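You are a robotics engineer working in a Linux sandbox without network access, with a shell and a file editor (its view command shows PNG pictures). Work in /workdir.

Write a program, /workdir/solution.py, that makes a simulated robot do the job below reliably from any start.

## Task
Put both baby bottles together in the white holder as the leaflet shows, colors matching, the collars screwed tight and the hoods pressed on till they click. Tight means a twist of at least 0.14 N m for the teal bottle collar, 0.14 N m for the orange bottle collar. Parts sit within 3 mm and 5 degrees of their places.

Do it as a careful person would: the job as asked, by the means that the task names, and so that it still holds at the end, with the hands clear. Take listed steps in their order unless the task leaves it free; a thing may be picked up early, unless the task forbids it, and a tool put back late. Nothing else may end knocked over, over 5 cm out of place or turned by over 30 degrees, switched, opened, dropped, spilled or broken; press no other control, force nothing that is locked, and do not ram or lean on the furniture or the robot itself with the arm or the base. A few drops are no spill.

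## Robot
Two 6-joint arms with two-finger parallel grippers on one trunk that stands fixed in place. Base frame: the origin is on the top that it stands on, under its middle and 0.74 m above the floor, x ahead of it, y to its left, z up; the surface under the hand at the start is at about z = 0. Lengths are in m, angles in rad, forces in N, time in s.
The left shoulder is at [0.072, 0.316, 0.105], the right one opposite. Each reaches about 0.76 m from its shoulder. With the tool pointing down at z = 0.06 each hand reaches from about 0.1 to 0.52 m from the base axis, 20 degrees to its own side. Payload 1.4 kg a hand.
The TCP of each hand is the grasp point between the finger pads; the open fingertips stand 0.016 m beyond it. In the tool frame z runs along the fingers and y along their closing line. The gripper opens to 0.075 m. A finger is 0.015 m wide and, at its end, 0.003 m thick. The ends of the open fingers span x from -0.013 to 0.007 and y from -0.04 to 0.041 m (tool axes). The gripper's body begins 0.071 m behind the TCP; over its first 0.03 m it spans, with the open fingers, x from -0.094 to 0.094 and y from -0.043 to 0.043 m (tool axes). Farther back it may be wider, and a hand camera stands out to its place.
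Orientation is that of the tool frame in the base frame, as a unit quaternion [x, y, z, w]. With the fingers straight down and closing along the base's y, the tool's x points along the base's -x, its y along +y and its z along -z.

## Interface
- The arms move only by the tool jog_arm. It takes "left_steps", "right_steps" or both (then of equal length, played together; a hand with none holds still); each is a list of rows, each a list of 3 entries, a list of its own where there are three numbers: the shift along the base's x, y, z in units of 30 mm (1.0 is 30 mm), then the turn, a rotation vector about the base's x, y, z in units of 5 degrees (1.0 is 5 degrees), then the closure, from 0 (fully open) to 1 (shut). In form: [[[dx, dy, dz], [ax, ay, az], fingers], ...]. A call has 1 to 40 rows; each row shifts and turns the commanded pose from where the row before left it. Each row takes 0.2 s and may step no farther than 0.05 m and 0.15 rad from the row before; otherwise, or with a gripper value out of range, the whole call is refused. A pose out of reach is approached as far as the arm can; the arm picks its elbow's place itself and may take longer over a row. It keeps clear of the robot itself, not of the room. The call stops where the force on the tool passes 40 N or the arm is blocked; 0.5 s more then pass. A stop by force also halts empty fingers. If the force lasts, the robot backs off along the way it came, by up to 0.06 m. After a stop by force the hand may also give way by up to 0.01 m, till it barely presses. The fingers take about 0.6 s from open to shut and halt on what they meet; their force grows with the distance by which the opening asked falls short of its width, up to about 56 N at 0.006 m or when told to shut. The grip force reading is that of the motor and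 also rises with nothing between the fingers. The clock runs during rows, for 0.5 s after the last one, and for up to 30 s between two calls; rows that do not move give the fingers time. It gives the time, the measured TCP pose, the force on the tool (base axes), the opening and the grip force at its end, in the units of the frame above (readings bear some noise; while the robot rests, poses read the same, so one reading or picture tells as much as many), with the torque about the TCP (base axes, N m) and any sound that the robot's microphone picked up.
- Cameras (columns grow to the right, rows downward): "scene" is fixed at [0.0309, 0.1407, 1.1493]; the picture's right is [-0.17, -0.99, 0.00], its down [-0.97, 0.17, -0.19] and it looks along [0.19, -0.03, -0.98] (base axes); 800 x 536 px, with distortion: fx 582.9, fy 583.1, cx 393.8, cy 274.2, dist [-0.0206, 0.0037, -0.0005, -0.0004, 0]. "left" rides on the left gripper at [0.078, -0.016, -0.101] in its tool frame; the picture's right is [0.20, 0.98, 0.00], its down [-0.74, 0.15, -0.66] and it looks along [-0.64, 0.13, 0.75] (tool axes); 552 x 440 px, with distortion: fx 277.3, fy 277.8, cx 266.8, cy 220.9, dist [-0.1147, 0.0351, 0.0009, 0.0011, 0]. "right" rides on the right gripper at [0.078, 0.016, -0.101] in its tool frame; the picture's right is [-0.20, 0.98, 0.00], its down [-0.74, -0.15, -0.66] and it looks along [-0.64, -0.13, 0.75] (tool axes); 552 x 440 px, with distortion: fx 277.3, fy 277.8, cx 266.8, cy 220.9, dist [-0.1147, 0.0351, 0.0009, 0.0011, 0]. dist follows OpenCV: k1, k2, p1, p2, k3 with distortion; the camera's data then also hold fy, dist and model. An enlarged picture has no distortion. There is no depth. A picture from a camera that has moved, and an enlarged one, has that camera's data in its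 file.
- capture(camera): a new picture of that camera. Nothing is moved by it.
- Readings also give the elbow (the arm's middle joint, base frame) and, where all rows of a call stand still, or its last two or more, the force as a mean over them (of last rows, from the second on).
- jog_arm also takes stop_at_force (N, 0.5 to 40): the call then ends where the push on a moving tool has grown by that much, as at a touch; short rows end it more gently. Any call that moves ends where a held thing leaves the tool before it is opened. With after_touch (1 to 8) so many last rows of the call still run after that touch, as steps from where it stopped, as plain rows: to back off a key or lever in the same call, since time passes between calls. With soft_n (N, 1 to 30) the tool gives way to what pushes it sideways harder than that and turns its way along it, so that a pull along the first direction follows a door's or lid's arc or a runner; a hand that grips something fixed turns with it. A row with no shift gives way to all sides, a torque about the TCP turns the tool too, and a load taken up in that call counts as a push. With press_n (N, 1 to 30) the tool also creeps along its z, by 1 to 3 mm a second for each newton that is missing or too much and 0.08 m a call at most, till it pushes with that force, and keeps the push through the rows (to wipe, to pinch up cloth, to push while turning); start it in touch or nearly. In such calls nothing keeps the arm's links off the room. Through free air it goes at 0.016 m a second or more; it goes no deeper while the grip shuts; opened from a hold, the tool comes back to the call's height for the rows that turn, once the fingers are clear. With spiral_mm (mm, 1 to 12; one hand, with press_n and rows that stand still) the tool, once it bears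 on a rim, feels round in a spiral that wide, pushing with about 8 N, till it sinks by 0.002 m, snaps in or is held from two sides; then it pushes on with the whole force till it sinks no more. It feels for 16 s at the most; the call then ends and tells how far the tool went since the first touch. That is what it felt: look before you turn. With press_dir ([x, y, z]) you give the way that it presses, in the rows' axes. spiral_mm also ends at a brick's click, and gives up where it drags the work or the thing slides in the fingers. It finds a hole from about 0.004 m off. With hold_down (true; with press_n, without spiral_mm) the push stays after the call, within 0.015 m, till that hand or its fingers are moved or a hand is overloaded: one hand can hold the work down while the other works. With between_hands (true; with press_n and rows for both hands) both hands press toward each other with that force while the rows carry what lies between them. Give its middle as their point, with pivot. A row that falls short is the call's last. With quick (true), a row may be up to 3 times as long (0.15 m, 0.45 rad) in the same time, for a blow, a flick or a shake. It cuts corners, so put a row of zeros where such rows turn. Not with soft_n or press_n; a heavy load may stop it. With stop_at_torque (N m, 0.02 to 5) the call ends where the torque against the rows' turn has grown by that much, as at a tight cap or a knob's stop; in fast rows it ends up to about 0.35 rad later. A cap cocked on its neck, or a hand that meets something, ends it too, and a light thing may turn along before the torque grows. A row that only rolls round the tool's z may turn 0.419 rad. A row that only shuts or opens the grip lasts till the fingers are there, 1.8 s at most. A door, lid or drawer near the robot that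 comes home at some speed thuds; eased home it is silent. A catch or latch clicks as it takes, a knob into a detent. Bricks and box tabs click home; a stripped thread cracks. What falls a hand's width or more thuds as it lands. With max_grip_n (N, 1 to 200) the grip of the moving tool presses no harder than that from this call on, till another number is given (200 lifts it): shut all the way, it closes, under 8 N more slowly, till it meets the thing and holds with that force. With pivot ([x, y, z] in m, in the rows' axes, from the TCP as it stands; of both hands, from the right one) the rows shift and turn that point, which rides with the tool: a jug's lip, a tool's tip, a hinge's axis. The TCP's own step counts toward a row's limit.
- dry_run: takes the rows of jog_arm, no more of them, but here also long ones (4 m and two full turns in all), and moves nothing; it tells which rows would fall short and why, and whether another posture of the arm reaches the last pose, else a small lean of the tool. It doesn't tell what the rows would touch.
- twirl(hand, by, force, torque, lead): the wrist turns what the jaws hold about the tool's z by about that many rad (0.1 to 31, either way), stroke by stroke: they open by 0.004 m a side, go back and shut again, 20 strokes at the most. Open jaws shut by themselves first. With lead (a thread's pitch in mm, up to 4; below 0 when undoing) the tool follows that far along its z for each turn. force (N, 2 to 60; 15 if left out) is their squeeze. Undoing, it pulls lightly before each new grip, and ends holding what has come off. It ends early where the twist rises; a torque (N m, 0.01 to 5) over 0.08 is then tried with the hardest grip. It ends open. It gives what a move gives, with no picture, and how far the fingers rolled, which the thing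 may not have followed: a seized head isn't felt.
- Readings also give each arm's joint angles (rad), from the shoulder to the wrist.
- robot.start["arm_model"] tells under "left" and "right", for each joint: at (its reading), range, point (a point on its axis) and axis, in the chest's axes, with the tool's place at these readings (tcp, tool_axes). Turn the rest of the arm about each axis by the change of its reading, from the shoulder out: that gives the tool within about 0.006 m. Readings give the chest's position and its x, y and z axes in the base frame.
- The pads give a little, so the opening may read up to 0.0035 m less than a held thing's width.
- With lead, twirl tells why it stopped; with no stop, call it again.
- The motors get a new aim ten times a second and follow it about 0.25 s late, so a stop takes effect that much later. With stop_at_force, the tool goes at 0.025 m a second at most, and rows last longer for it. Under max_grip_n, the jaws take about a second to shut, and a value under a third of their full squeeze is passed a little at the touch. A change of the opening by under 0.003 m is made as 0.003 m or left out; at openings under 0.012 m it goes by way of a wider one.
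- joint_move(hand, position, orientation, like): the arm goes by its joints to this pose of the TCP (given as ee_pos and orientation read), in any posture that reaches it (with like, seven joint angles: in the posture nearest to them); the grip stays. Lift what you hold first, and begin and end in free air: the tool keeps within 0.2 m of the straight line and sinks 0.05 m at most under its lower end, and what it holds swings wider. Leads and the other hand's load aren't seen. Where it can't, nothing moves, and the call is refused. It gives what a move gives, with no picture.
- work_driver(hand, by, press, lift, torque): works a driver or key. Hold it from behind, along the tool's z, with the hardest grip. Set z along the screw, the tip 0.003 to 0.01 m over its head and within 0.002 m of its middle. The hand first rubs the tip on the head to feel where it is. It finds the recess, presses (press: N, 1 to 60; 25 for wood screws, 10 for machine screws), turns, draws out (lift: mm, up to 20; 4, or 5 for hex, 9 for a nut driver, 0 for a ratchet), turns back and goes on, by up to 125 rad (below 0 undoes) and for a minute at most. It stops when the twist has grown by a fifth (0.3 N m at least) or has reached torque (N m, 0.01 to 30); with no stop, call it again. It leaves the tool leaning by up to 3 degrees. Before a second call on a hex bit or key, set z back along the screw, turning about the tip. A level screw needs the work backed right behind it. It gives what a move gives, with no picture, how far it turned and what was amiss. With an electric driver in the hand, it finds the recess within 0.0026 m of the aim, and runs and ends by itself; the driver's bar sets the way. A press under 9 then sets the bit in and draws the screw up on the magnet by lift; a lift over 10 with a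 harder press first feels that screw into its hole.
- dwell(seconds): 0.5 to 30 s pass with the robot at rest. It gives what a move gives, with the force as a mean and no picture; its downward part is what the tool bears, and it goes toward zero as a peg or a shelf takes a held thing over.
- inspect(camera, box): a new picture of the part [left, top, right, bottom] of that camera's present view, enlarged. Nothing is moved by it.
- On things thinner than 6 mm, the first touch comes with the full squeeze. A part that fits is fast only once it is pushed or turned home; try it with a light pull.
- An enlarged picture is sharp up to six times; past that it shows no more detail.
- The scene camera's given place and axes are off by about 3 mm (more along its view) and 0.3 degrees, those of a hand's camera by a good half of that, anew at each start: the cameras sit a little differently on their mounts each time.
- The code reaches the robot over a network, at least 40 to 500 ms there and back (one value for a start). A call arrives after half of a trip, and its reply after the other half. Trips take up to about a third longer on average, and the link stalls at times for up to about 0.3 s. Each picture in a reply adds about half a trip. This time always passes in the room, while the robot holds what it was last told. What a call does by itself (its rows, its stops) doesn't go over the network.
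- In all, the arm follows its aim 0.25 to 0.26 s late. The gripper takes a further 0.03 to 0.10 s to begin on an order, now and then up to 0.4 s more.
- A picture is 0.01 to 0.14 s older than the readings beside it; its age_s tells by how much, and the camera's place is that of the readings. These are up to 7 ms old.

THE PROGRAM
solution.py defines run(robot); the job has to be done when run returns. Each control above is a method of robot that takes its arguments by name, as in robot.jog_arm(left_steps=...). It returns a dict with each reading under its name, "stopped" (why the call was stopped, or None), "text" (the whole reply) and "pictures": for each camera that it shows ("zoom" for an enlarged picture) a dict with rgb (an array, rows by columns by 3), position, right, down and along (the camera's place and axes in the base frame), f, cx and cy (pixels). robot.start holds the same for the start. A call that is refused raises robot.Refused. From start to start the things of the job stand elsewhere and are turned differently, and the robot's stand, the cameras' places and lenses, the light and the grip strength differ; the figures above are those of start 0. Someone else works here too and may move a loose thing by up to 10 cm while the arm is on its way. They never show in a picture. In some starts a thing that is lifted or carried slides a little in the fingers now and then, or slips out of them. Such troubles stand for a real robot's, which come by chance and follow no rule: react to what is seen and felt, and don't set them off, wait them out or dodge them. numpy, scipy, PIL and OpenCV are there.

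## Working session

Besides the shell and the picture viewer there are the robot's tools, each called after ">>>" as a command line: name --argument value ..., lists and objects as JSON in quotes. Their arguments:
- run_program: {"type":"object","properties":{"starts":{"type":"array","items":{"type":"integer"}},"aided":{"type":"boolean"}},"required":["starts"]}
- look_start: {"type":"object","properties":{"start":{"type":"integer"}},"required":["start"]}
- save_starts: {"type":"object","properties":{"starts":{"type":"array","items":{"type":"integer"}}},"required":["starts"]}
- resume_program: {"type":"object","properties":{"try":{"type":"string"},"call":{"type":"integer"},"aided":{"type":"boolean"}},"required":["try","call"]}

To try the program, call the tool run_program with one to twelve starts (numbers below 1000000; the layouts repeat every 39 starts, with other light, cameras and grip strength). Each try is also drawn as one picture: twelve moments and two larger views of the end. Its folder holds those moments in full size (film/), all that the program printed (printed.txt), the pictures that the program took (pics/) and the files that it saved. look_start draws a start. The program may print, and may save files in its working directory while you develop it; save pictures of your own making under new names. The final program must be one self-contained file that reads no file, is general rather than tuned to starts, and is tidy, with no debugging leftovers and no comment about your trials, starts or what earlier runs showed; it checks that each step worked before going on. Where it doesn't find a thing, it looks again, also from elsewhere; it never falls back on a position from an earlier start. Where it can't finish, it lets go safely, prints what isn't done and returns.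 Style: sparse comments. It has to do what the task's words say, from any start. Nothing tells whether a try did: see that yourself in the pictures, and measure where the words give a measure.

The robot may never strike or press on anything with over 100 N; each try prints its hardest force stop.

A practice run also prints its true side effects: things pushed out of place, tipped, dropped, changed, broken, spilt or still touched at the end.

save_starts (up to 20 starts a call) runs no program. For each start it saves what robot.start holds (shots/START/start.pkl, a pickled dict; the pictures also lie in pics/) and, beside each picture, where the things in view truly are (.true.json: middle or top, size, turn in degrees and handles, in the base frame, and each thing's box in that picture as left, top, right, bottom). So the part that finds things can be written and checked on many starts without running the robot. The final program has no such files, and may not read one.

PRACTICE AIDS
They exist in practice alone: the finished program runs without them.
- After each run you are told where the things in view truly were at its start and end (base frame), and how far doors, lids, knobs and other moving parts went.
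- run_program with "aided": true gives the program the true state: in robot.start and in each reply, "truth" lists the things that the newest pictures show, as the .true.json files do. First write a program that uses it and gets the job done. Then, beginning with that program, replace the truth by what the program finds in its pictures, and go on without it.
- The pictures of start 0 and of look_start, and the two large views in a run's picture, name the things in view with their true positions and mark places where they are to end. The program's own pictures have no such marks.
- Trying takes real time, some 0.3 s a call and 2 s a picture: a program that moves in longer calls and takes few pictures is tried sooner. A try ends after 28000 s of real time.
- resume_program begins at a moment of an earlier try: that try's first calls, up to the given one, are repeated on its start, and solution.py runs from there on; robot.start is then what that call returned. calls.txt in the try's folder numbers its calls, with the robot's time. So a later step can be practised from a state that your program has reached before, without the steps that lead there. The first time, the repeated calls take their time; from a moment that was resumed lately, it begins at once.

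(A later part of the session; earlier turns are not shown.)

```bash
cd /workdir && cat src/arm.py src/cal.py src/parts.py
```

```text
def adjoint(T):
    R, (x, y, z) = T[:3, :3], T[:3, 3]
    A = np.zeros((6, 6))
    A[:3, :3] = A[3:, 3:] = R
    A[:3, 3:] = np.array([[0, -z, y], [z, 0, -x], [-y, x, 0]]) @ R
    return A


def shifted(T, d):
    return pose(T[..., :3, :3], T[..., :3, 3] + d)


def lifted(T, z):
    return shifted(T, np.multiply.outer(z, UP))


def standing(p):
    return pose(np.eye(3), p)


def gap(A, B):
    return np.linalg.norm(A[:3, 3] - B[:3, 3]), np.linalg.norm(rotvec(A[:3, :3] @ B[:3, :3].T))


class Block:
    """A box or a round post (half sizes r, r, h) to keep clear of."""

    def __init__(self, T, half, round=False):
        self.T, self.half, self.round = T, np.asarray(half, float), round
        self.back, self.reach = inv(T), np.linalg.norm(self.half)

    def corners(self):
        return carry(self.T, np.mgrid[-1:2:2, -1:2:2, -1:2:2].reshape(3, -1).T * self.half)

    def distance(self, P):
        L = np.abs(carry(self.back, P))
        if self.round:
            d = np.stack([np.hypot(L[..., 0], L[..., 1]) - self.half[0], L[..., 2] - self.half[2]], -1)
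        else:
            d = L - self.half
        return np.linalg.norm(np.maximum(d, 0), axis=-1) + np.minimum(d.max(-1), 0)


def post(x, y, r, top):
    return Block(standing([x, y, 0]), [r, r, top], True)


def rod(a, b, r):
    a, b = np.asarray(a, float), np.asarray(b, float)
    return Block(pose(frame_along(b - a), (a + b) / 2), [r, r, np.linalg.norm(b - a) / 2], True)


def frame_along(z):
    """Axes with the given z and a level y."""
    z = unit(z)
    y = np.cross(UP, z) if abs(z[2]) < 0.8 else np.cross(z, [1, 0, 0])
    return np.stack([np.cross(unit(y), z), unit(y), z], 1)


# Balls (x, y beyond the pad, z, radius) that cover a finger, and the rest of the hand.
FINGER = np.array([(3.5, 1.5, 12.5, 3.5), (-3, 1.5, 12.5, 3.5), (3, 2, 5, 4), (-4, 2, 5, 4), (-10, 2, 4, 4),
                   (2, 3, -4, 5), (-8, 3, -4, 5), (-17, 3, -6, 5), (0, 6, -16, 7), (-14, 6, -16, 7), (-28, 6, -20, 7),
                   (-3, 9, -30, 10), (-22, 9, -30, 10), (-42, 9, -35, 10), (-6, 14, -48, 14), (-32, 14, -48, 14),
                   (-58, 14, -50, 14), (-82, 14, -57, 13)]) / 1000
PALM = np.array([(x, y, -76, 16) for x in (-7, -32, -57, -82) for y in (-29, 0, 29)] +
                [(-44, 0, -108, 34), (-44, 0, -140, 33), (-44, 0, -175, 32), (-85, 0, -98, 20)]) / 1000
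STALK = np.array([(0, 3, -117, 12), (22, 7, -116, 12), (44, 11, -114, 12), (64, 14, -112, 12), (87, 17, -110, 22)]) / 1000
FIXTURES = [post(0, 0, 0.057, 0.13), rod([0, 0, 0.1], [-0.2, 0, 0.55], 0.035)]
FIXTURES += [post(0.06, y, 0.052, 0.15) for y in (-0.3, 0.3)] + [Block(standing([0.06, y, 0]), [0.038, 0.102, 0.022]) for y in (-0.3, 0.3)]
TRUNK = np.vstack([np.linspace([0, 0, 0.05, 0.05], [-0.2, 0, 0.55, 0.035], 20)]
                  + [np.linspace([0.06, y, 0.03, 0.042], [0.06, y, 0.115, 0.052], 4) for y in (-0.3, 0.3)])
HOME = np.array([-0.7, -0.5, 1.5, 1.2, 1.57, 0])


class Arm:
    """One arm, with a model of how its true pose differs from its readings."""
    DEG, STIFF = np.pi / 180, np.array([330, 330, 330, 12, 12, 12])
    MEAN = np.r_[0, 0, 0, np.array([0, -0.5, 0, 0, 0, 0, 0, 0, 0, 0.16, 0.16, 0.5, 0.5]) * DEG]
    SIGMA = np.r_[0.006, 0.006, 0.005, np.array([0.5, 0.8, 0.4, 0.7, 0.8, 1.0, 2.5, 3, 2.5, 0.06, 0.08, 0.4, 0.6]) * DEG]

    def __init__(self, side):
        self.side, self.kin = side, Kin(side)
        self.error = self.MEAN.copy()
        self.closure, self.opening, self.aim, self.failed = 0.0, 0.075, None, []
        shoulder, elbow = self.kin.chain(HOME)[0][1:3]
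        self.parked = rod(shoulder, elbow + 0.25 * (elbow - shoulder), 0.045 + APART)

    def sag(self, q, error):
        P, A, R, p = self.kin.chain(q)
        masses = [(1.2, (P[..., 1, :] + P[..., 2, :]) / 2), (1.0, (P[..., 2, :] + P[..., 3, :]) / 2),
                  (0.45, (P[..., 3, :] + P[..., 4, :]) / 2), (1.0, p + R @ [-0.042, 0, -0.113])]
        dq = np.zeros(np.shape(q)) + error[6:12]
        for j in range(1, 5):
            moment = sum(m * (c - P[..., j, :]) for m, c in masses[j - 1:])
            dq[..., j] += error[11 + j] * 9.81 * np.sum(A[..., j, :] * np.cross(UP, moment), -1)
        return dq

    def footing(self, error):
        return standing(self.kin.base) @ twist(error[:6]) @ standing(-self.kin.base)

    def true(self, q, error=None):
        error = self.error if error is None else error
        return self.footing(error) @ self.kin.fk(q + self.sag(q, error))

    def solve(self, T):
        """Joint readings that truly put the tool at T (..., 4, 4), and their margin to limits and singularities."""
        T = inv(self.footing(self.error)) @ T
        true, margin = self.kin.ik(T[..., :3, :3], T[..., :3, 3])
        q = true - self.sag(true - self.error[6:12], self.error)
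        return q, np.where(margin < -0.2, margin, self.freedom(q))

    def trust(self, T):
        """Weights that fall for tool poses close to aims at which something has gone wrong."""
        return 0.3 ** sum((np.abs((T - bad) * [1, 1, 1, 12]).max((-1, -2)) < 0.4 for bad in self.failed), np.zeros(T.shape[:-2]))

    def levers(self, q):
        """Torque on each joint from a newton that pushes the tool upward."""
        P, A, _, p = self.kin.chain(q)
        return np.cross(A, p[..., None, :] - P)[..., 2]

    def leaning(self, q, force):
        """The aim at which the soft joints, held at q, push down with that force."""
        return q - force * self.levers(q) / self.STIFF

    def freedom(self, q):
        P = self.kin.chain(q)[0]
        out = np.sum((P[..., 4, :2] - P[..., 0, :2]) * unit(P[..., 1, :2] - P[..., 0, :2]), -1)
        lo, hi = np.maximum(self.kin.LO, [-2.2, -9, 0.5, -9, 0.25, -9]), np.minimum(self.kin.HI, [2.2, 9, 9, 9, 2.89, 9])
        return np.minimum(np.minimum(q - lo, hi - q).min(-1), (out - 0.06) * 4)

    def hand_balls(self, opening):
        fingers = FINGER + [0, opening / 2, 0, 0]
        return np.vstack([fingers, fingers * [1, -1, 1, 1], PALM, STALK * [1, self.kin.s, 1, 1]])

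    def balls(self, q, opening=None, load=None):
        """Centres (..., n, 3) and radii of balls that cover the links, the hand and a load (balls in tool axes)."""
        P, A, R, p = self.kin.chain(q + self.sag(q, self.error))
        sh, el, w4, w5 = (P[..., i, :] for i in range(1, 5))
        knee = el + 0.045 * np.cross(unit(w4 - el), A[..., 1, :])
        links = [(sh + (el - sh) * t, 0.045) for t in (0.25, 0.5, 0.75)] + [(el, 0.055), (knee, 0.05)]
        links += [(knee + (w4 - knee) * t, 0.04) for t in (0.2, 0.4, 0.6, 0.8)]
        links += [(w4, 0.047), (w5 - 0.055 * self.kin.s * A[..., 4, :], 0.045)]
        hand = self.hand_balls(self.opening if opening is None else opening)
        if load is not None:
            hand = np.vstack([hand, load])
        C = np.concatenate([np.stack([c for c, _ in links], -2), p[..., None, :] + hand[:, :3] @ np.swapaxes(R, -1, -2)], -2)
        return carry(self.footing(self.error), C), np.r_[[r for _, r in links], hand[:, 3]]


LINKS = 11
SHY, APART = 0.012, 0.025  # The controller keeps the hand this far from the robot's body, and the arms from each other.


def clearance(arm, Q, blocks, other=None, opening=None, load=None, tips=1, floor=0.0):
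    """Least distance, up to 0.05 m, of the arm at each of Q (n, 6) from the blocks, the table and both arms."""
    C, r = arm.balls(Q, opening, load)
    D = C[..., 2] - r - floor
    D[:, :3] = 0.05
    fingers = np.s_[:, LINKS:LINKS + 2 * len(FINGER)]
    D[fingers] = D[fingers] * tips + 0.004 * (tips - 1)
    D = np.minimum(D, 0.05)
    for b in blocks + FIXTURES:
        R = r + SHY * (b in FIXTURES) * (np.arange(len(r)) >= LINKS)
        near = np.linalg.norm(C - b.T[:3, 3], axis=-1) < b.reach + R + 0.05
        if np.allclose(b.T[:2, 3], arm.kin.base[:2]):
            near[:, :4] = False
        if near.any():
            D[near] = np.minimum(D[near], b.distance(C[near]) - np.broadcast_to(R, near.shape)[near])
    D = D.min(1)
    free = np.r_[LINKS:LINKS + 2 * len(FINGER) + 12, LINKS + 2 * len(FINGER) + len(PALM):len(r)]
    own = np.linalg.norm(C[:, free, None] - C[:, None, :9], axis=-1) - r[free, None] - r[:9]
    D = np.minimum(D, own.min((1, 2)) + 0.004)
    if other is not None:
        O, s = other
        for c, radius in zip(O, s):
            near = np.linalg.norm(C[:, [3, 7, 9, LINKS]] - c, axis=-1).min(1) < 0.3
            if near.any():
                D[near] = np.minimum(D[near], (np.linalg.norm(C[near] - c, axis=-1) - r).min(1) - radius - APART)
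    return D


LEVER = np.array([0.45, 0.45, 0.4, 0.27, 0.2, 0.13])


def between(a, b, step=0.02):
    n = int(np.linalg.norm((b - a) * LEVER) / step) + 1
    return a + (b - a) * np.linspace(0, 1, n + 1)[:, None]


def find_route(arm, start, goal, room, rng, margin=0.02):
    """Joint waypoints from start to goal that keep the margin, or less only close to the ends; None if there are none."""
    ends = np.array([start, goal])
    tight, cramped = room(ends) - 0.003, arm.freedom(ends) - 0.01

    def ok(Q):
        away = np.linalg.norm((Q[:, None] - ends) * LEVER, axis=-1)
        need = np.minimum(margin, (tight + 0.25 * np.maximum(away - 0.02, 0)).min(1))
        return (room(Q) >= need) & (arm.freedom(Q) >= np.minimum(0.02, (cramped + 0.2 * away).min(1)))

    def clear(a, b):
        return ok(between(a, b)).all()

    def grow(tree, target):
        i = int(np.argmin(np.linalg.norm((np.array([q for q, _ in tree]) - target) * LEVER, axis=1)))
        Q = between(tree[i][0], target)
        good = ok(Q)
        n = len(Q) if good.all() else int(np.argmin(good))
        for k in sorted({*range(5, n, 5), n - 1} if n > 1 else ()):
            tree.append((Q[k], i))
            i = len(tree) - 1
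        return n == len(Q), n > 1

    def trace(tree):
        i, out = len(tree) - 1, []
        while i is not None:
            out.append(tree[i][0])
            i = tree[i][1]
        return out

    if clear(start, goal):
        return [start, goal]
    trees = [[(start, None)], [(goal, None)]]
    for i in range(500):
        a, b = trees[i % 2], trees[1 - i % 2]
        target = start + (goal - start) * rng.uniform(0, 1) + rng.normal(0, 0.2 + i / 400, 6) - [0, 0.25, 0.25, 0, 0, 0]
        if grow(a, np.clip(target, arm.kin.LO, arm.kin.HI))[1] and grow(b, a[-1][0])[0]:
            path = trace(trees[0])[::-1] + trace(trees[1])
            out, k = [start], 0
            while k < len(path) - 1:
                k = next((j for j in range(len(path) - 1, k + 1, -1) if clear(path[k], path[j])), k + 1)
                out.append(path[k])
            return out
    return None


def spread(*sigmas):
    """Covariance of a twist from three lengths in mm and three angles in degrees."""
    return np.diag((np.array(sigmas) * np.repeat([1e-3, np.pi / 180], 3)) ** 2)


def loose(T, mm=3.0, height=1.0, turn=3.0, lean=0.5, round=True):
    """Covariance of a thing at T that rests on something: unsure mainly along the table."""
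    A = np.kron(np.eye(2), T[:3, :3].T)
    cov = A @ spread(mm, mm, height, lean, lean, turn) @ A.T
    if round:
        cov[5], cov[:, 5] = 0, 0
    return cov


def seen_from(T, cov):
    """A covariance in the frame in which T is given, in the frame of T."""
    A = adjoint(inv(T))
    return A @ cov @ A.T


class Calibration:
    """Kalman filter over the errors of both arms and all cameras, with the holder as the target."""
    SLOT = {'left': slice(0, 22), 'right': slice(22, 44), 'scene': slice(44, 50)}
    NOISE = spread(0.35, 0.35, 0.35, 0.1, 0.1, 0.1)

    def __init__(self, arms, mounts):
        self.arms, self.mounts = arms, mounts
        hand = np.r_[Arm.SIGMA ** 2, np.diag(spread(1.7, 1.7, 2.5, 0.2, 0.2, 0.2))]
        self.x = np.r_[Arm.MEAN, np.zeros(6), Arm.MEAN, np.zeros(15)]
        self.P = np.diag(np.r_[hand, hand, np.diag(spread(3, 3, 6, 0.3, 0.3, 0.3)), np.zeros(3)])
        self.share()

    def share(self):
        for side, arm in self.arms.items():
            arm.error = self.x[self.SLOT[side]][:16]

    def camera(self, name, q, x=None):
        e = (self.x if x is None else x)[self.SLOT[name]]
        mount = self.mounts[name] @ twist(e[-6:])
        return mount if name == 'scene' else self.arms[name].true(q, e[:16]) @ mount

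    def holder(self, x=None):
        x = self.x if x is None else x
        return pose(rot([0, 0, x[52]]), [x[50], x[51], 0])

    def loosen(self, mm, T=None):
        """The holder may have shifted by so much, from T if that is given."""
        self.P[50:, 50:] += np.diag(np.array([1e-3, 1e-3, 5e-3]) * mm) ** 2
        if T is not None:
            self.x[50:] = T[0, 3], T[1, 3], np.arctan2(T[1, 0], T[0, 0])

    def expect(self, name, q, x=None):
        """The holder in the camera frame and how it changes with the state."""
        x = self.x if x is None else x
        view = lambda x: inv(self.camera(name, q, x)) @ self.holder(x)
        T, J = view(x), np.zeros((6, len(x)))
        for i in np.r_[self.SLOT[name], 50:53]:
            J[:, i] = untwist(inv(T) @ view(x + 1e-5 * np.eye(len(x))[i])) / 1e-5
        return T, J

    def prior(self, name, q):
        T, J = self.expect(name, q)
        return T, J @ self.P @ J.T + seen_from(T, self.NOISE)

    def doubt(self, name, q):
        """Covariance of the camera's pose, in its own frame."""
        T, J = self.expect(name, q)
        return seen_from(inv(T), J[:, :50] @ self.P[:50, :50] @ J[:, :50].T) + self.NOISE

    def update(self, name, q, T, info):
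        """Take in a sighting of the holder, unless it contradicts the others."""
        noise = 2 * np.linalg.inv(info + np.eye(6)) + seen_from(T, self.NOISE)
        x = self.x
        for _ in range(3):
            guess, J = self.expect(name, q, x)
            miss = untwist(inv(guess) @ T) + J @ (x - self.x)
            S = J @ self.P @ J.T + noise
            gain = self.P @ J.T @ np.linalg.inv(S)
            x = self.x + gain @ miss
        self.surprise = miss @ np.linalg.solve(S, miss)
        if self.surprise > 45:
            return False
        self.x, self.P = x, self.P - gain @ S @ gain.T
        self.share()
        return True


def bottle_shape(h, tint):
    profile = [(24.8, 0), (27.8, 3), (27.8, h - 41.3), (28.1, h - 41.2), (28.1, h - 25.4), (27.8, h - 25.3), (21.3, h - 15.5), (21.3, h)]
    return Lathe(profile, [WHITE] * 4 + [tint] + [WHITE] * 4, [(28.1, h - 41.2, tint, 1), (28.1, h - 25.4, tint, -1)])


def vent_shape(h):
    return Lathe([(3, 0), (5, 2), (5, h - 41), (17.4, h - 20), (17.4, h - 11), (21, h - 11), (21, h - 8), (10, h - 8), (10, h)], BLUE)


def teat_shape():
    return Lathe([(21, 0), (21, 3), (17.2, 3), (15.3, 15), (6.2, 25.4), (6.1, 34.2), (3.8, 38)], CREAM, [], [(21, 3), (17.2, 3)])


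def collar_shape(tint):
    profile = [(27.4, 0), (27.4, 11), (24.85, 11), (24.85, 17), (23.4, 20)]
    return Lathe(profile, tint, [(17, 20, tint, 0)], [(22.8, 0), (27.4, 11), (24.85, 11), (23.4, 20), (17, 20)])


def hood_shape(tint):
    return Lathe([(28, 0), (28, 18.3), (17.2, 44), (13.4, 48)], tint)


class Squashed:
    """A shape squeezed along its y."""

    def __init__(self, shape, ratio):
        self.shape, self.scale = shape, np.array([1, ratio, 1])

    def edges(self, eye):
        return self.shape.edges(eye / self.scale) * np.r_[self.scale, self.scale, 1 / self.scale, 1]


# A way to grip a part: at what height (below zero: from the top), how far out on the fingers, the width there,
# how good it is for moving the part aside, the force, how much the part gives, and the closing line's skew and shift from the axis.
Hold = namedtuple('Hold', 'level tip width merit squeeze give skew aside', defaults=(0.55, 20, 0.0, 0.0, 0.0))
HOLDS = {'bottle': [Hold(-0.033, 0.002, 0.056, 0.75), Hold(0.025, 0.002, 0.056)],
         'vent': [Hold(-0.0095, 0.004, 0.042, 0.75), Hold(-0.05, 0.009, 0.01), Hold(0.022, 0.012, 0.01)]
         + [Hold(-0.02, 0.005, 0.04, 0.45, skew=skew, aside=0.01 * skew) for skew in (0.55, -0.55, 0.8, -0.8)],
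         'teat': [Hold(0.015, 0.008, 0.033, 0.75, 6, 0.005), Hold(0.034, 0.01, 0.012, 0.55, 11, 0.002)],
         'collar': [Hold(0.012, 0.008, 0.056, 0.75)] + [Hold(0.016, 0.01, 0.012, aside=aside) for aside in (0.02, -0.02)],
         'hood': [Hold(0.014, 0.008, 0.056, 0.75, 10, 0.002)]}


class Part:
    """A part with its pose and that pose's covariance: in the base frame, or in the frame of the tool that holds it."""

    def __init__(self, name, kind, shape):
        self.name, self.kind, self.shape = name, kind, shape
        self.tint, self.holds = shape.tint[0], HOLDS[kind]
        self.vague = {'teat': (0.002, 2.0), 'hood': (0.003, 2.0), 'collar': (0.0012, 1.0)}.get(kind, (0.002, 1.0))
        self.T = self.cov = self.hand = self.last = None
        self.seated, self.members, self.refuted, self.daring = False, [self], [], 0.0
        self.use(self.holds[0])

    def use(self, hold):
        self.hold, self.level, self.width, self.span = hold, hold.level % self.shape.height, hold.width, min(hold.width + 0.02, 0.075)

    def looks(self):
        if self.hand and self.hold.give:
            return Squashed(self.shape, min((self.hand.opening + 0.0008) / self.width, 1))
        return self.shape

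    def spread(self, *sigmas):
        """Covariance of shifts, and of turns about the place of the grip."""
        return seen_from(standing(-self.level * UP), spread(*sigmas, 0))

    def grasp(self, heading, tilt):
        """Tool poses in the part's frame."""
        R = rot([self.hold.skew, 0, 0]) @ tool_axes(0.0, tilt)
        return placed(0, 0, heading) @ pose(R, [0, self.hold.aside, self.level] - self.hold.tip * R[:, 2])

    def attitudes(self):
        """The ways in which the part can lie on the table, the usual one first."""
        slant = np.degrees(np.arctan2(self.shape.height - 0.013, 0.016))
        tilts = {'bottle': (0, 90), 'vent': (slant,), 'teat': (0, 115), 'collar': (0, 180, 90), 'hood': (0, 180, 113)}[self.kind]
        return [self.on_table(R) for R in rot(np.radians(tilts)[:, None] * [0, 1, 0])]

    def rests(self):
        """The attitudes from which the part can be picked up for use."""
        return [T[:3, :3] for T in self.attitudes() if T[2, 2] > -0.9 and (self.kind != 'collar' or T[2, 2] > 0.9)]

    def on_table(self, R):
        return pose(R, -R @ (self.level * UP) * [1, 1, 0] - (self.outline() @ R[2]).min() * UP)

    def rest(self, T):
        self.T, self.hand = pose(frame_along(T[:3, 2]), T[:3, 3]), None

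    def lose(self, T):
        self.last, self.T, self.hand = carry(T, self.level * UP), None, None

    def refute(self):
        self.refuted.append((carry(self.T, self.level * UP), self.T[:3, 2]))
        self.lose(self.T)

    def headroom(self, T):
        """How far the fingers must rise from their grip to pass over the part at T."""
        return carry(T, self.outline())[:, 2].max() - carry(T, self.level * UP)[2] + 0.03

    def outline(self):
        return np.vstack([circle_edge(r, z, 0, n=14)[:, :3] for r, z in self.shape.P[1:-1]])

    def blocks(self):
        P, out = self.shape.P, []
        cuts = {'vent': (0, self.shape.height - 0.04), 'teat': (0, 0.004, 0.024), 'hood': (0, 0.032)}.get(self.kind, (0,))
        for lo, hi in zip(cuts, cuts[1:] + (self.shape.height,)):
            r = np.interp(np.linspace(lo + 1e-4, hi - 1e-4, 50), P[1:-1, 1], P[1:-1, 0]).max()
            out.append(Block(self.T @ standing([0, 0, (lo + hi) / 2]), [r, r, (hi - lo) / 2], True))
        return out

    def balls(self):
        """Balls in the part's frame that roughly fill it."""
        P, out = self.shape.P, []
        for z in np.arange(0.006, self.shape.height, 0.012):
            r = np.interp(np.linspace(z - 0.006, z + 0.006, 9), P[1:-1, 1], P[1:-1, 0]).max()
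            turns = np.arange(8) * np.pi / 4 if r > 0.01 else [0]
            out += [[max(r - 0.007, 0) * np.cos(a), max(r - 0.007, 0) * np.sin(a), z, 0.007] for a in turns]
        return np.array(out)


class Stack:
    """A hole of the holder, the parts that belong there, and the heights of those that are in place."""
    FLOOR, PITCH, TRAVEL = 0.006, 0.003, 0.006
    hand = None

    def __init__(self, colour, tint, size, x, height):
        self.colour, self.x, self.level = colour, x, height / 1000
        self.parts = [Part(f'{size} bottle', 'bottle', bottle_shape(height, tint)), Part(f'{size} vent', 'vent', vent_shape(height + 1)),
                      Part('teat', 'teat', teat_shape()), Part(f'{colour} collar', 'collar', collar_shape(tint)),
                      Part(f'{colour} hood', 'hood', hood_shape(tint))]
        self.members, self.fast, self.T, self.cov = {}, set(), None, None
        self.turned, self.running = 0.0, None

    def height(self, part):
        """Where the part comes to rest before it is screwed or pressed."""
        return {'bottle': 0, 'vent': 0.01, 'teat': self.level + 0.003, 'collar': self.level - 0.005, 'hood': self.level + 0.001}[part.kind]

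    def above(self, z):
        return standing(carry(self.T, self.level * UP) + (z - self.level) * UP)

    def rest(self, T):
        self.T = T
        for part, z in self.members.items():
            part.T = T @ standing(z * UP)

    def add(self, part):
        if not self.members:
            self.T = part.T
        part.seated, self.members[part] = True, self.height(part)
        self.steady()

    def top(self):
        return list(self.members)[-1]

    def take_off(self):
        part = self.top()
        part.seated = False
        del self.members[part]
        part.lose(part.T)

    def steady(self):
        """Take the stack to stand upright under its rim, as it does when left alone."""
        self.rest(standing([*self.above(0)[:2, 3], self.FLOOR]))
        self.cov = loose(self.T, 1.5, 0.5, 0, 0.4)

    def looks(self):
        return self

    def outline(self):
        P = np.vstack([part.outline() + z * UP for part, z in self.members.items()])
        return P[P[:, 2] > self.level - 0.05]

    def edges(self, eye):
        out = []
        for part, z in self.members.items():
            E = part.shape.edges(eye - z * UP) + np.r_[z * UP, np.zeros(7)]
            for other, h in self.members.items():
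                if other is not part:
                    E = E[~other.shape.hides(eye - h * UP, E[:, :3] - h * UP, 0.985, 0.0005)]
            out.append(E)
        return np.vstack(out)
```

```bash
cd /workdir && cat src/find.py src/rig.py
```

```text
def ramp(x, lo, hi):
    return np.clip((x - lo) / (hi - lo), 0, 1)


def placed(x, y, heading):
    return pose(rot(np.multiply.outer(heading, UP)), np.stack(np.broadcast_arrays(x, y, 0.0), -1))


class Sheet:
    """A flat shape given by its corners."""

    def __init__(self, corners, tint):
        self.corners = C = np.array(corners, float)
        sides = zip(C, np.roll(C, -1, 0))
        self.E = np.vstack([line_edge(a, b, unit((a + b) / 2 - C.mean(0)), tint, int(np.linalg.norm(b - a) / 0.006)) for a, b in sides])

    def edges(self, eye):
        return self.E


LEAFLET = Sheet([[0, -0.21, 0.002], [0, 0.21, 0.002], [0.141, 0.21, 0.265], [0.141, -0.21, 0.265]], WHITE)
STAND = Sheet([[-0.135, -0.034, 0.006], [0.135, -0.034, 0.006], [0.135, 0.034, 0.006], [-0.135, 0.034, 0.006]], GREEN)


class Chart(View):
    """Pictures from one place, joined as if taken straight down, a pixel to a millimetre of the table."""
    FAR, LEFT, SIZE = 0.95, 0.95, (1900, 1000)
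    EITHER, HUE = np.float32([0, 0, 0.1, 0, 0, 0.3, 1]), 0.0

    def __init__(self, camera, eye):
        super().__init__(dict(rgb=np.zeros((*self.SIZE[::-1], 3), np.uint8), f=eye[2] * 1000, position=eye,
                              cx=(self.LEFT - eye[1]) * 1000, cy=(self.FAR - eye[0]) * 1000,
                              right=[0, -1, 0], down=[-1, 0, 0], along=[0, 0, -1]))
        self.camera, self.known = camera, np.zeros((self.h, self.w), bool)

    def shown(self, view, balls):
        """The homography from the view, and which pixels of the chart it shows past the balls."""
        mask = np.zeros((view.h, view.w), np.uint8)
        mask[4:-4, 4:-4] = 1
        C = carry(inv(view.T), balls[:, :3])
        for centre, radius in zip(C, balls[:, 3]):
            if centre[2] > radius:
                cv2.circle(mask, np.round(view.pixel(centre)).astype(int).tolist(), int(view.f * radius / centre[2] * 1.05), 0, -1)
        K = lambda v: np.array([[v.f, 0, v.c[0]], [0, v.f, v.c[1]], [0, 0, 1]])
        H = K(self) @ self.T[:3, :3].T @ view.T[:3, :3] @ np.linalg.inv(K(view))
        ahead = np.add.outer(*(np.arange(n) * g for n, g in zip(self.SIZE[::-1], np.linalg.inv(H)[2, 1::-1]))) > -np.linalg.inv(H)[2, 2]
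        return H, (cv2.warpPerspective(mask, H, self.SIZE, flags=cv2.INTER_NEAREST) > 0) & ahead

    def add(self, view, balls):
        H, shown = self.shown(view, balls)
        new = shown & ~self.known
        self.rgb[new] = cv2.warpPerspective(view.rgb, H, self.SIZE, flags=cv2.INTER_CUBIC)[new]
        self.known |= shown

    def colour(self):
        """Maps of how much each pixel looks like each tint, judged against the table around it."""
        self.sure = cv2.erode(self.known.astype(np.uint8), np.ones((7, 7), np.uint8)).astype(np.float32)
        C = cv2.transform(self.logs(1), np.array([[1, -1, 0], [0, -1, 1], [0, 1, 0]]))
        grain = cv2.GaussianBlur(np.abs(C[..., 2] - cv2.GaussianBlur(C[..., 2], (0, 0), 4)), (0, 0), 3)
        small, sure, middle = C[::4, ::4], self.sure[::4, ::4] > 0, np.s_[108:212, 112:362]
        table = wood = np.median(small[middle][sure[middle]], 0)
        vivid = float(np.clip(-wood[1] / 0.58, 0.85, 2.5))
        for sigma, within in ((15, [0.1, 0.25, 0.6]), (12, [0.05, 0.1, 0.5])):
            bare = (sure & (np.abs(small - table) < np.multiply(within, vivid)).all(2)).astype(np.float32)
            blur = lambda image: cv2.GaussianBlur(image, (0, 0), sigma)
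            table = (blur(small * bare[..., None]) + 1e-3 * wood) / (blur(bare) + 1e-3)[..., None]
        C -= cv2.resize(table.astype(np.float32), self.SIZE)
        C /= np.float32([vivid ** 0.5, vivid, 1])
        red, blue, light = np.moveaxis(C, 2, 0)
        pale, cold, lit = blue - 2 * red - 0.2 * light, ramp(-red, 0.27, 0.37), ramp(light, -1.0, -0.7)
        mild = (1 - cold) * ramp(-red, -0.3, -0.15) * lit
        self.maps = {TEAL: ramp(-red - blue, -0.05, 0.2) * ramp(-red, 0.3, 0.5),
                     ORANGE: ramp(red, 0.06, 0.18) * ramp(1.5 * np.minimum(red, 0.3) - blue, 0.35, 0.5),
                     BLUE: ramp(blue + red, 0.0, 0.12) * ramp(blue, 0.3, 0.5) * ramp(-red, 0.22, 0.34),
                     GREEN: cold * ramp(red, -0.8, -0.6) * ramp(-blue, -0.62, -0.5) * ramp(blue, 0.08, 0.25) * lit,
                     WHITE: ramp(pale, 0.2, 0.45) * mild, CREAM: ramp(pale, 0.08, 0.22) * mild}
        for image in self.maps.values():
            image *= self.sure
        self.odd = (np.hypot(red, blue) > 0.4).astype(np.float32) * lit * self.sure
        self.busy = ramp(grain, 0.025, 0.05) * ramp(-np.hypot(red, blue), -0.5, -0.35) * self.sure
        top = np.argwhere(cv2.morphologyEx(bare, cv2.MORPH_OPEN, np.ones((9, 9))))
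        self.table = np.zeros_like(self.sure, np.uint8)
        if len(top):
            cv2.fillPoly(self.table, [cv2.convexHull(4 * top[:, ::-1].astype(np.int32))], 1)
        for image in (self.odd, self.busy, self.maps[ORANGE]):
            image *= self.table
        self.near = cv2.dilate(self.table, np.ones((121, 121)))

    def shed(self):
        """Free the colour maps."""
        self.blurs, self.maps, self.odd, self.busy = {}, {}, None, None

    def on_table(self, p):
        return -0.1 < p[0] < 0.8 and sample(self.near, self.project([[[*p[:2], 0]]]))[0, 0] > 0.5

    def bare(self, P):
        """Whether the points (m, n, 3) lie over the table, 0.05 m or more from its edge."""
        return sample(cv2.erode(self.table, np.ones((101, 101))), self.project(P * [1, 1, 0])) > 0.5

    def clutter(self, width):
        """Outlines of the patches that are not table and are that many mm wide at least."""
        odd = cv2.morphologyEx(self.odd, cv2.MORPH_CLOSE, np.ones((width // 6, width // 6))) > 0.5
        odd = cv2.morphologyEx(odd.astype(np.uint8), cv2.MORPH_OPEN, np.ones((width, width)))
        return cv2.findContours(odd, cv2.RETR_EXTERNAL, cv2.CHAIN_APPROX_SIMPLE)[0]

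    def plain(self, points):
        """Whether the chart shows an even ground at all the points."""
        uv = self.project(points)[None]
        return sample(self.sure, uv).min() > 0.5 and np.ptp(sample(self.logs(1), uv)[..., 1]) < 0.2

    def tube_ends(self, T):
        """Whether a blue tube along the z of T ends at its origin; None if that is hidden."""
        uv = self.project(carry(T, np.outer([0.04, 0.012, -0.014, -0.028], UP)))[None]
        stem, tip, *beyond = sample(cv2.dilate(self.maps[BLUE], np.ones((5, 5))), uv)[0]
        if sample(self.sure, uv)[0, 1:3].min() > 0.5:
            return bool(tip >= 0.4 * stem and min(beyond) < 0.3)

    def hidden(self, P):
        return sample(self.sure, self.project(P)[None])[0] < 0.5

    def outline(self, shape, T):
        T = inv(self.T) @ T
        E = shape.edges(inv(T)[:3, 3])
        E = E[E[:, 9] != SHADE]
        uv, n, C = image_edges(self, E, T)
        weight = np.linalg.norm(self.pixel(C + 0.001 * E[:, 3:6] @ T[:3, :3].T) - uv, axis=1)
        return uv, n, E[:, 9].astype(int), weight, self.T[2, 3] - C[:, 2].mean()

    def hull(self, points):
        return cv2.convexHull(np.clip(self.project(points), -5000, 5000).astype(np.int32))

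    def cover(self, hull, grow):
        for image in (self.sure, self.odd, self.busy, *self.maps.values()):
            cv2.fillPoly(image, [hull], 0)
            cv2.polylines(image, [hull], True, 0, 2 * grow)

    def seeds(self, tint, size):
        """Pixels amid patches of the tint that are about that many mm wide."""
        image = np.maximum(self.maps[tint], 0.6 * self.busy) if tint == CREAM else self.maps[tint]
        small = cv2.resize(image, None, fx=0.25, fy=0.25, interpolation=cv2.INTER_AREA)
        small = cv2.GaussianBlur(small, (0, 0), size / 12) - cv2.GaussianBlur(small, (0, 0), size / 5)
        peaks = (small == cv2.dilate(small, np.ones((int(size / 8) * 2 + 1,) * 2))) & (small > 0.05)
        uv = np.argwhere(peaks)[:, ::-1] * 4 + 1.5
        return uv[np.argsort(-small[peaks])]

    def slide(self, shape, T, reach, step):
        """How well its tints fill the shape's outline at best, and where, when it is slid over the table from T."""
        uv, n, tints, weight, height = self.outline(shape, T)
        shifts = np.stack(np.meshgrid(*[np.arange(-reach, reach + 1, step)] * 2), -1).reshape(-1, 1, 2)
        score = np.zeros(len(shifts))
        for tint in np.unique(tints):
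            pick = np.flatnonzero(tints == tint)[::2]
            inner, outer = (sample(self.maps[tint], uv[pick] + shifts + n[pick] * d * step) for d in (-1.0, 0.8))
            edge = self.edginess(uv[pick] + shifts, n[pick], tint, 2.0) * sample(self.sure, uv[pick] + shifts)
            score += (inner * (1 - outer) + edge) @ weight[pick] / weight.sum()
        best = np.argmax(score)
        return score[best], shifted(T, np.r_[-shifts[best, 0, ::-1], 0] * (self.T[2, 3] - height) / self.f)

    def support(self, shape, T):
        """Share of the visible outline that the picture bears out, that outline's length and its share of the whole."""
        uv, n, tints, weight, _ = self.outline(shape, T)
        seen = weight * sample(self.sure, uv[None])[0]
        edge = np.clip(responses(self, uv, n, tints, 1.3, 2).max(1), 0, None) ** 2
        inner = uv - np.multiply.outer([3, 6], n)
        fill = np.choose(tints, [sample(self.maps[tint], inner).max(0) for tint in range(SHADE)])
        return seen @ ((0.5 + 0.5 * fill) * edge / (edge + 0.07 ** 2)) / (seen.sum() + 1e-9), seen.sum(), seen.sum() / weight.sum()

    def match(self, shape, tint, rest, size, reach, step, turns, rng, most=8):
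        """Sightings (share borne out, length and share of the outline seen, pose) of a shape that rests on the table in the given way."""
        round = isinstance(shape, Lathe)
        middle = carry(rest, shape.edges(9 * UP)[:, :3]).mean(0)
        spots = [p for p in self.at_height(self.seeds(tint, size), middle[2]) if self.on_table(p)]
        found, out = [], []
        for spot in spots[:most]:
            starts = placed(*spot[:2], turns[:1] if round and abs(rest[2, 2]) > 0.99 else turns) @ shifted(rest, -middle * [1, 1, 0])
            found.append(max((self.slide(shape, T, reach, step) for T in starts), key=lambda s: s[0]))
        for score, T in sorted(found, key=lambda s: -s[0])[:4]:
            if score > 0.15:
                T = self.slide(shape, T, reach // 2, step)[1]
                cov = loose(T, step, 1.0, np.degrees(turns[1] - turns[0]) / 2, 0.3, round)
                T = self.T @ Fit(self, shape, inv(self.T) @ T, cov, self.hidden, rng).T
                share, length, seen = self.support(shape, T)
                if seen > 0.4:
                    out.append((share, length, seen, T))
        return sorted(out, key=lambda s: -s[1] * (s[0] - 0.3))


class Trouble(Exception):
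    """A step did not work out."""


def blend(A, B, t):
    t = np.asarray(t, float)[:, None]
    return pose(rot(t * rotvec(B[:3, :3] @ A[:3, :3].T)) @ A[:3, :3], A[:3, 3] + t * (B[:3, 3] - A[:3, 3]))


def steps(poses):
    return np.diff(poses[:, :3, 3], axis=0), rotvec(poses[1:, :3, :3] @ np.swapaxes(poses[:-1, :3, :3], 1, 2))


def shaded(eye, balls, P):
    """Which of the points the balls hide from the eye."""
    C, d = balls[:, :3] - eye, P - eye
    t = np.clip(d @ C.T / np.sum(d * d, 1)[:, None], 0, 1)
    return (np.linalg.norm(t[..., None] * d[:, None] - C, axis=-1) < balls[:, 3]).any(1)


class Rig:
    """The robot with what is known of the room: moves in true coordinates, and looks."""

    def __init__(self, robot):
        self.robot, self.now, self.rng = robot, robot.start, np.random.default_rng(0)
        self.arms = {side: Arm(side) for side in ('left', 'right')}
        self.lens = {name: View(robot.start['pictures'][name]) for name in ('left', 'right', 'scene')}
        mounts = {side: inv(self.reading(arm)) @ self.lens[side].T for side, arm in self.arms.items()}
        self.cal = Calibration(self.arms, dict(mounts, scene=self.lens['scene'].T))
        self.stacks = [Stack('orange', ORANGE, 'short', Holder.HOLE, 90), Stack('teal', TEAL, 'tall', -Holder.HOLE, 140)]
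        self.parts = [part for stack in self.stacks for part in stack.parts]
        self.others, self.heard, self.holder_found, self.moving = [], '', False, True
        self.whites = {name: [] for name in self.lens}

    def call(self, control, **arguments):
        reply = getattr(self.robot, control)(**arguments)
        self.now, self.heard = {**self.now, **reply}, self.heard + str(reply.get('heard', ''))
        for side, arm in self.arms.items():
            arm.opening = self.now[side + '_opening']
        return reply

    def reading(self, arm):
        return pose(Rot.from_quat(self.now[arm.side + '_orientation']).as_matrix(), self.now[arm.side + '_ee_pos'])

    def joints(self, arm, T=None):
        T = self.reading(arm) if T is None else T
        return arm.kin.ik(T[:3, :3], T[:3, 3])[0]

    def tool(self, arm):
        return arm.true(self.joints(arm))

    def partner(self, arm):
        return self.arms['left' if arm.side == 'right' else 'right']

    def where(self, part):
        return part.T if part.hand is None else self.tool(part.hand) @ part.T

    def held(self, arm):
        return next((part for part in self.parts if part.hand is arm), None)

    def missing(self):
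        return [part for part in self.parts if part.T is None]

    def loose_parts(self):
        return [part for part in self.parts if part.T is not None and part.hand is None and not part.seated]

    def arm_for(self, spot):
        return self.arms['left' if spot[1] > 0 else 'right']

    def holder_block(self):
        return Block(lifted(self.cal.holder(), 0.016), [0.102, 0.05, 0.016])

    def blocks(self, skip=()):
        out = self.others + [self.holder_block()] * self.holder_found
        return out + [b for p in self.parts if p.T is not None and p.hand is None and p not in skip for b in p.blocks()]

    def load(self, arm):
        if part := self.held(arm):
            return np.c_[carry(part.T, part.balls()[:, :3]), part.balls()[:, 3]]

    def room(self, arm, floor=0.0):
        """Clearance of the arm's postures; parts that have not been found may stand anywhere."""
        other, floor = self.partner(arm), max([floor] + [part.shape.height for part in self.missing()])
        blocks, load, balls = self.blocks(), self.load(arm), other.balls(self.joints(other), load=self.load(other))
        return lambda Q: clearance(arm, Q, blocks, balls, None, load, floor=floor)

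    def jog(self, arm, shifts, turns, **options):
        rows = [[(s / 0.03).tolist(), (np.degrees(t) / 5).tolist(), arm.closure] for s, t in zip(shifts, turns)]
        for i in range(0, len(rows), 40):
            self.moving = True
            if stopped := self.call('jog_arm', **{arm.side + '_steps': rows[i:i + 40]}, **options)['stopped']:
                if 'left the tool' in stopped and self.held(arm):
                    self.dropped(self.held(arm))
                return stopped

    def dropped(self, part):
        part.lose(self.where(part))
        raise Trouble(f'the {part.name} slipped out')

    def follow(self, arm, Q, speed=1.0, **options):
        """Run through finely spaced joint readings, easing in and out; gives the reason of a stop."""
        shifts, turns = steps(arm.kin.fk(Q))
        size = np.maximum(np.linalg.norm(shifts, axis=1) / 0.04, np.linalg.norm(turns, axis=1) / 0.12) / speed
        along = np.r_[0, np.cumsum(size + 1e-9)]
        n = int(along[-1]) + 1 + 2 * (along[-1] > 1)
        pace = np.r_[0, np.cumsum(np.minimum(np.minimum(np.arange(n), np.arange(n)[::-1]) + 1, 3))]
        Q = np.stack([np.interp(pace / pace[-1] * along[-1], along, q) for q in Q.T], 1)
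        shifts, turns = steps(arm.kin.fk(Q))
        if max(np.linalg.norm(shifts, axis=1).max() / 0.049, np.linalg.norm(turns, axis=1).max() / 0.148) > 1:
            return self.follow(arm, Q, speed * 0.85, **options)
        return self.jog(arm, shifts, turns, **options)

    def glide(self, arm, poses, speed=0.4, **options):
        """Take the tool from where it is through true poses."""
        Q, margin = arm.solve(poses)
        if margin.min() < -0.15 or np.abs(np.diff(Q, axis=0)).max(initial=0) > 0.6:
            raise Trouble('the way is out of reach')
        return self.follow(arm, np.vstack([self.joints(arm), Q[1:]]), speed, **options)

    def line(self, arm, T, speed=0.4, **options):
        return self.glide(arm, blend(self.tool(arm), T, np.linspace(0, 1, 16)), speed, **options)

    def settle(self, arm, T, within=0.0006):
        for _ in range(3):
            far, turned = gap(self.tool(arm), T)
            if far < within and turned < 0.01:
                return
            self.line(arm, T)

    def lower(self, arm, T):
        """Go down to T by short moves; false, with the push taken back, where something holds the tool up."""
        start = self.tool(arm)
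        aims = blend(start, T, np.linspace(0, 1, int(gap(start, T)[0] / 0.008) + 2))
        lag = 0.0
        for aim in aims[1:]:
            self.line(arm, lifted(aim, lag), 0.2)
            lag = self.tool(arm)[2, 3] - aim[2, 3]
            if lag > 0.005:
                self.line(arm, lifted(self.tool(arm), lag))
                return False
        return True

    def withdraw(self, arm, need):
        """Go straight up if the hand or its load has less room than that."""
        Q, free = arm.solve(lifted(self.tool(arm), np.arange(0, 0.17, 0.01)))
        Q = Q[:max(np.argmin(np.r_[free, -1] > -0.05), 1)]
        clear = self.room(arm)(Q)
        if clear[0] < min(need, clear.max()):
            self.follow(arm, Q[:np.argmax(np.minimum(clear, need + 0.006)) + 1], 0.4)

    def travel(self, arm, goal, margin=0.025, speed=1.0, floor=0.0):
        need = -0.003
        for _ in range(3):
            if np.abs(self.joints(arm) - goal).max() < 0.01:
                return
            self.withdraw(arm, need)
            path = find_route(arm, self.joints(arm), goal, self.room(arm, floor), self.rng, margin)
            if path is None:
                need, margin = 0.015, 0.7 * margin
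                continue
            Q = np.vstack([between(a, b, 0.01) for a, b in zip(path, path[1:])])
            if stopped := self.follow(arm, Q, speed):
                raise Trouble(f'stopped on the way ({stopped})')
            if np.linalg.norm((self.joints(arm) - goal) * LEVER) < 0.015:
                return
        raise Trouble('the arm does not get there')

    def fingers(self, arm, opening, force=200):
        arm.closure = float(np.clip(1 - opening / 0.075, 0, 1))
        self.jog(arm, np.zeros((1, 3)), np.zeros((1, 3)), max_grip_n=force)
        for _ in range(5 if force < 12 else 0):
            before = arm.opening
            self.call('dwell', seconds=0.7)
            if before - arm.opening < 0.0004:
                break

    def frame(self, camera, points, margin):
        """The part of the camera's picture that shows the points."""
        arm, lens = self.arms.get(camera), self.lens[camera]
        C = carry(inv(self.cal.camera(camera, arm and self.joints(arm))), points)
        C = C[C[:, 2] > 0.03]
        if len(C):
            uv, pad = lens.distort(lens.pixel(C)), margin * lens.f / C[:, 2:]
            lo, hi = np.maximum((uv - pad).min(0), 0), np.minimum((uv + pad).max(0), [lens.w, lens.h])
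            return [*map(int, lo), *map(int, hi)] if (hi - lo).min() > 20 else None

    def picture(self, camera, box=None):
        """A picture, or its enlarged part, with the camera's calibrated pose."""
        if self.moving:
            self.call('dwell', seconds=0.6)
            self.moving = False
        arm = self.arms.get(camera)
        if box:
            view = View(self.call('inspect', camera=camera, box=box)['pictures']['zoom'])
        else:
            view = View(self.call('capture', camera=camera)['pictures'][camera])
        view.name, view.q = camera, arm and self.joints(arm, view.T @ inv(self.cal.mounts[camera]))
        view.T = self.cal.camera(camera, view.q)
        view.white = np.median(self.whites[camera]) if self.whites[camera] else None
        return view

    def body(self, camera, q=None, pad=0.0):
        """Balls that cover what the camera may see of the robot."""
        balls = [TRUNK]
        for side, arm in self.arms.items():
            cover = np.c_[arm.balls(q if side == camera and q is not None else self.joints(arm))]
            balls.append(cover[:-len(STALK)] + [0, 0, 0, pad / 5] if side == camera else cover + [0, 0, 0, pad])
        return np.vstack(balls)

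    def hidden(self, camera, eye, target=None, q=None):
        """A test for points that the robot or other things hide from the eye."""
        balls = self.body(camera, q)
        solids = [(p.shape, inv(self.where(p))) for p in self.parts if p.T is not None and not (target and p in target.members)]
        if self.holder_found and target is not None:
            solids.append((Holder(), inv(self.cal.holder())))

        def test(P):
            out = shaded(eye, balls, P)
            for shape, back in solids:
                out |= shape.hides(carry(back, eye), carry(back, P), 0.985, 0.0005)
            return out
        return test

    def fit(self, view, shape, T, cov, target=None):
        return Fit(view, shape, T, cov, self.hidden(view.name, view.T[:3, 3], target), self.rng)

    def see_holder(self, view, strict):
        """Refine the calibration; false if the holder is not there, None if too little of its place is in view."""
        fit = self.fit(view, Holder(), *self.cal.prior(view.name, view.q))
        least, shown = (0.8, 0.45) if strict else (0.6 + max(0.3 - fit.seen, 0), 0.1)
        good = fit.quality > least and fit.seen > shown and self.cal.update(view.name, view.q, fit.T, fit.info)
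        view.T = self.cal.camera(view.name, view.q)
        if good and strict:
            self.whites[view.name].append(view.redness(carry(self.cal.holder(), np.linspace([0, -0.035, Holder.TOP], [0, 0.035, Holder.TOP], 9))))
        return bool(good) if good or fit.seen > 0.3 else None

    def see(self, view, body, wide, least=0.45):
        """Refine the pose of a part or stack, which may have moved within the wide covariance; tells as see_holder does."""
        if body.hand is None:
            frame, doubt, (depth, lean) = np.eye(4), 2 * self.cal.doubt(view.name, view.q), (0.001, 0.7)
        else:
            frame, doubt, (depth, lean) = body.hand.true(view.q), spread(0.5, 0.5, 0.5, 0.15, 0.15, 0.15), body.vague
        T = inv(view.T) @ frame @ body.T
        near, wide = body.cov + seen_from(T, doubt), body.cov + wide + seen_from(T, doubt)
        fit = self.fit(view, body.looks(), T, near, body)
        if fit.quality < 0.9:
            other = self.fit(view, body.looks(), T, wide, body)
            if other.quality > max(fit.quality + 0.05, 0.35 + 0.015 * other.surprise) and other.seen > 0.7 * fit.seen:
                fit = other
        if fit.quality < least or fit.seen < 0.2:
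            return False if fit.seen > 0.3 else None
        ray, noise = unit(inv(T)[:3, 3] - body.level * UP), spread(0.4, 0.4, 0.4, lean, lean, lean)
        noise[:3, :3] += np.outer(ray, ray) * depth ** 2
        stayed, moved = (fit.tempered(prior, seen_from(standing(-body.level * UP), noise)) for prior in (near, wide))
        _, T, body.cov = moved if moved[0] > stayed[0] + 1.5 else stayed
        body.T = T = inv(frame) @ view.T @ T
        if body.hand is None:
            body.rest(T)
            body.cov = seen_from(inv(T) @ body.T, body.cov)
        return True

    def close_up(self, camera, bodies, margin=0.012):
        return self.picture(camera, self.frame(camera, np.vstack([carry(self.where(b), b.outline()) for b in bodies]), margin))

    def look_at_holder(self, camera, margin=0.012, strict=False):
        return self.see_holder(self.picture(camera, self.frame(camera, self.holder_corners(), margin)), strict)

    def holder_corners(self):
        return carry(self.cal.holder(), [[x, y, Holder.TOP] for x in (-0.1, 0.1) for y in (-0.05, 0.05)])

    def glances(self, arm, middle, near, far):
        """Random postures from which the hand's camera looks down on a point: how far off its centre, joints, camera's place."""
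        Q = self.rng.uniform([-1.8, -1.2, 0.6, -0.3, 0.5, -1.95], [1.8, 1.5, 2.6, 1.45, 2.64, 1.95], (20000, 6))
        Q[:, 0] += arm.kin.s * np.arctan2(*(middle - arm.kin.base)[1::-1])
        tools = arm.true(Q)
        eyes = tools @ self.cal.mounts[arm.side]
        rays = middle - eyes[:, :3, 3]
        (u, v, w), length = np.einsum('nij,ni->jn', eyes[:, :3, :3], unit(rays)), np.linalg.norm(rays, axis=1)
        good = (abs(u) < 0.65 * w) & (abs(v + 0.1 * w) < 0.45 * w) & (length > near) & (length < far) & (rays[:, 2] < -0.5 * length)
        return np.c_[np.hypot(u, 1.5 * (v + 0.27)), Q, eyes[:, :3, 3]][good & (arm.freedom(Q) > 0.08) & (tools[:, 2, 2] < -0.2)]

    def viewpoints(self, arm, points, near, far, target=None, floor=0.0):
        """Free postures from which the hand's camera sees the points, and the camera's places."""
        found = np.vstack([self.glances(arm, points.mean(0), near, far) for _ in range(5)])
        _, Q, eyes = np.split(found[np.argsort(found[:, 0])][:800], [1, 7], 1)
        clear = np.flatnonzero(self.room(arm, floor)(Q) > 0.025)[:80] if len(Q) else []
        clear = [i for i in clear if self.hidden(arm.side, eyes[i], target, Q[i])(points).mean() < 0.3]
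        return Q[clear], eyes[clear]

    def calibrate(self, arm, views=6):
        """Look at the holder from well spread postures, above all parts, to learn the arm's true geometry."""
        points, floor = carry(self.cal.holder(), Holder().edges(UP)[::6, :3]), max(p.shape.height for p in self.parts)
        Q, used, good = self.viewpoints(arm, points, 0.22, 0.45, floor=floor)[0], [], 0
        while len(Q) > len(used) and good < views and len(used) < good + 4:
            novelty = np.min([np.linalg.norm((Q - q) * [1, 1, 1, 1, 1, 0.5], axis=1) for q in used or [self.joints(arm)]], 0)
            used.append(Q[np.argmax(novelty if used else -novelty)])
            self.travel(arm, used[-1], 0.03, floor=floor)
            good += bool(self.look_at_holder(arm.side, 0.012 if good else 0.045, True))
        return good >= 3
```

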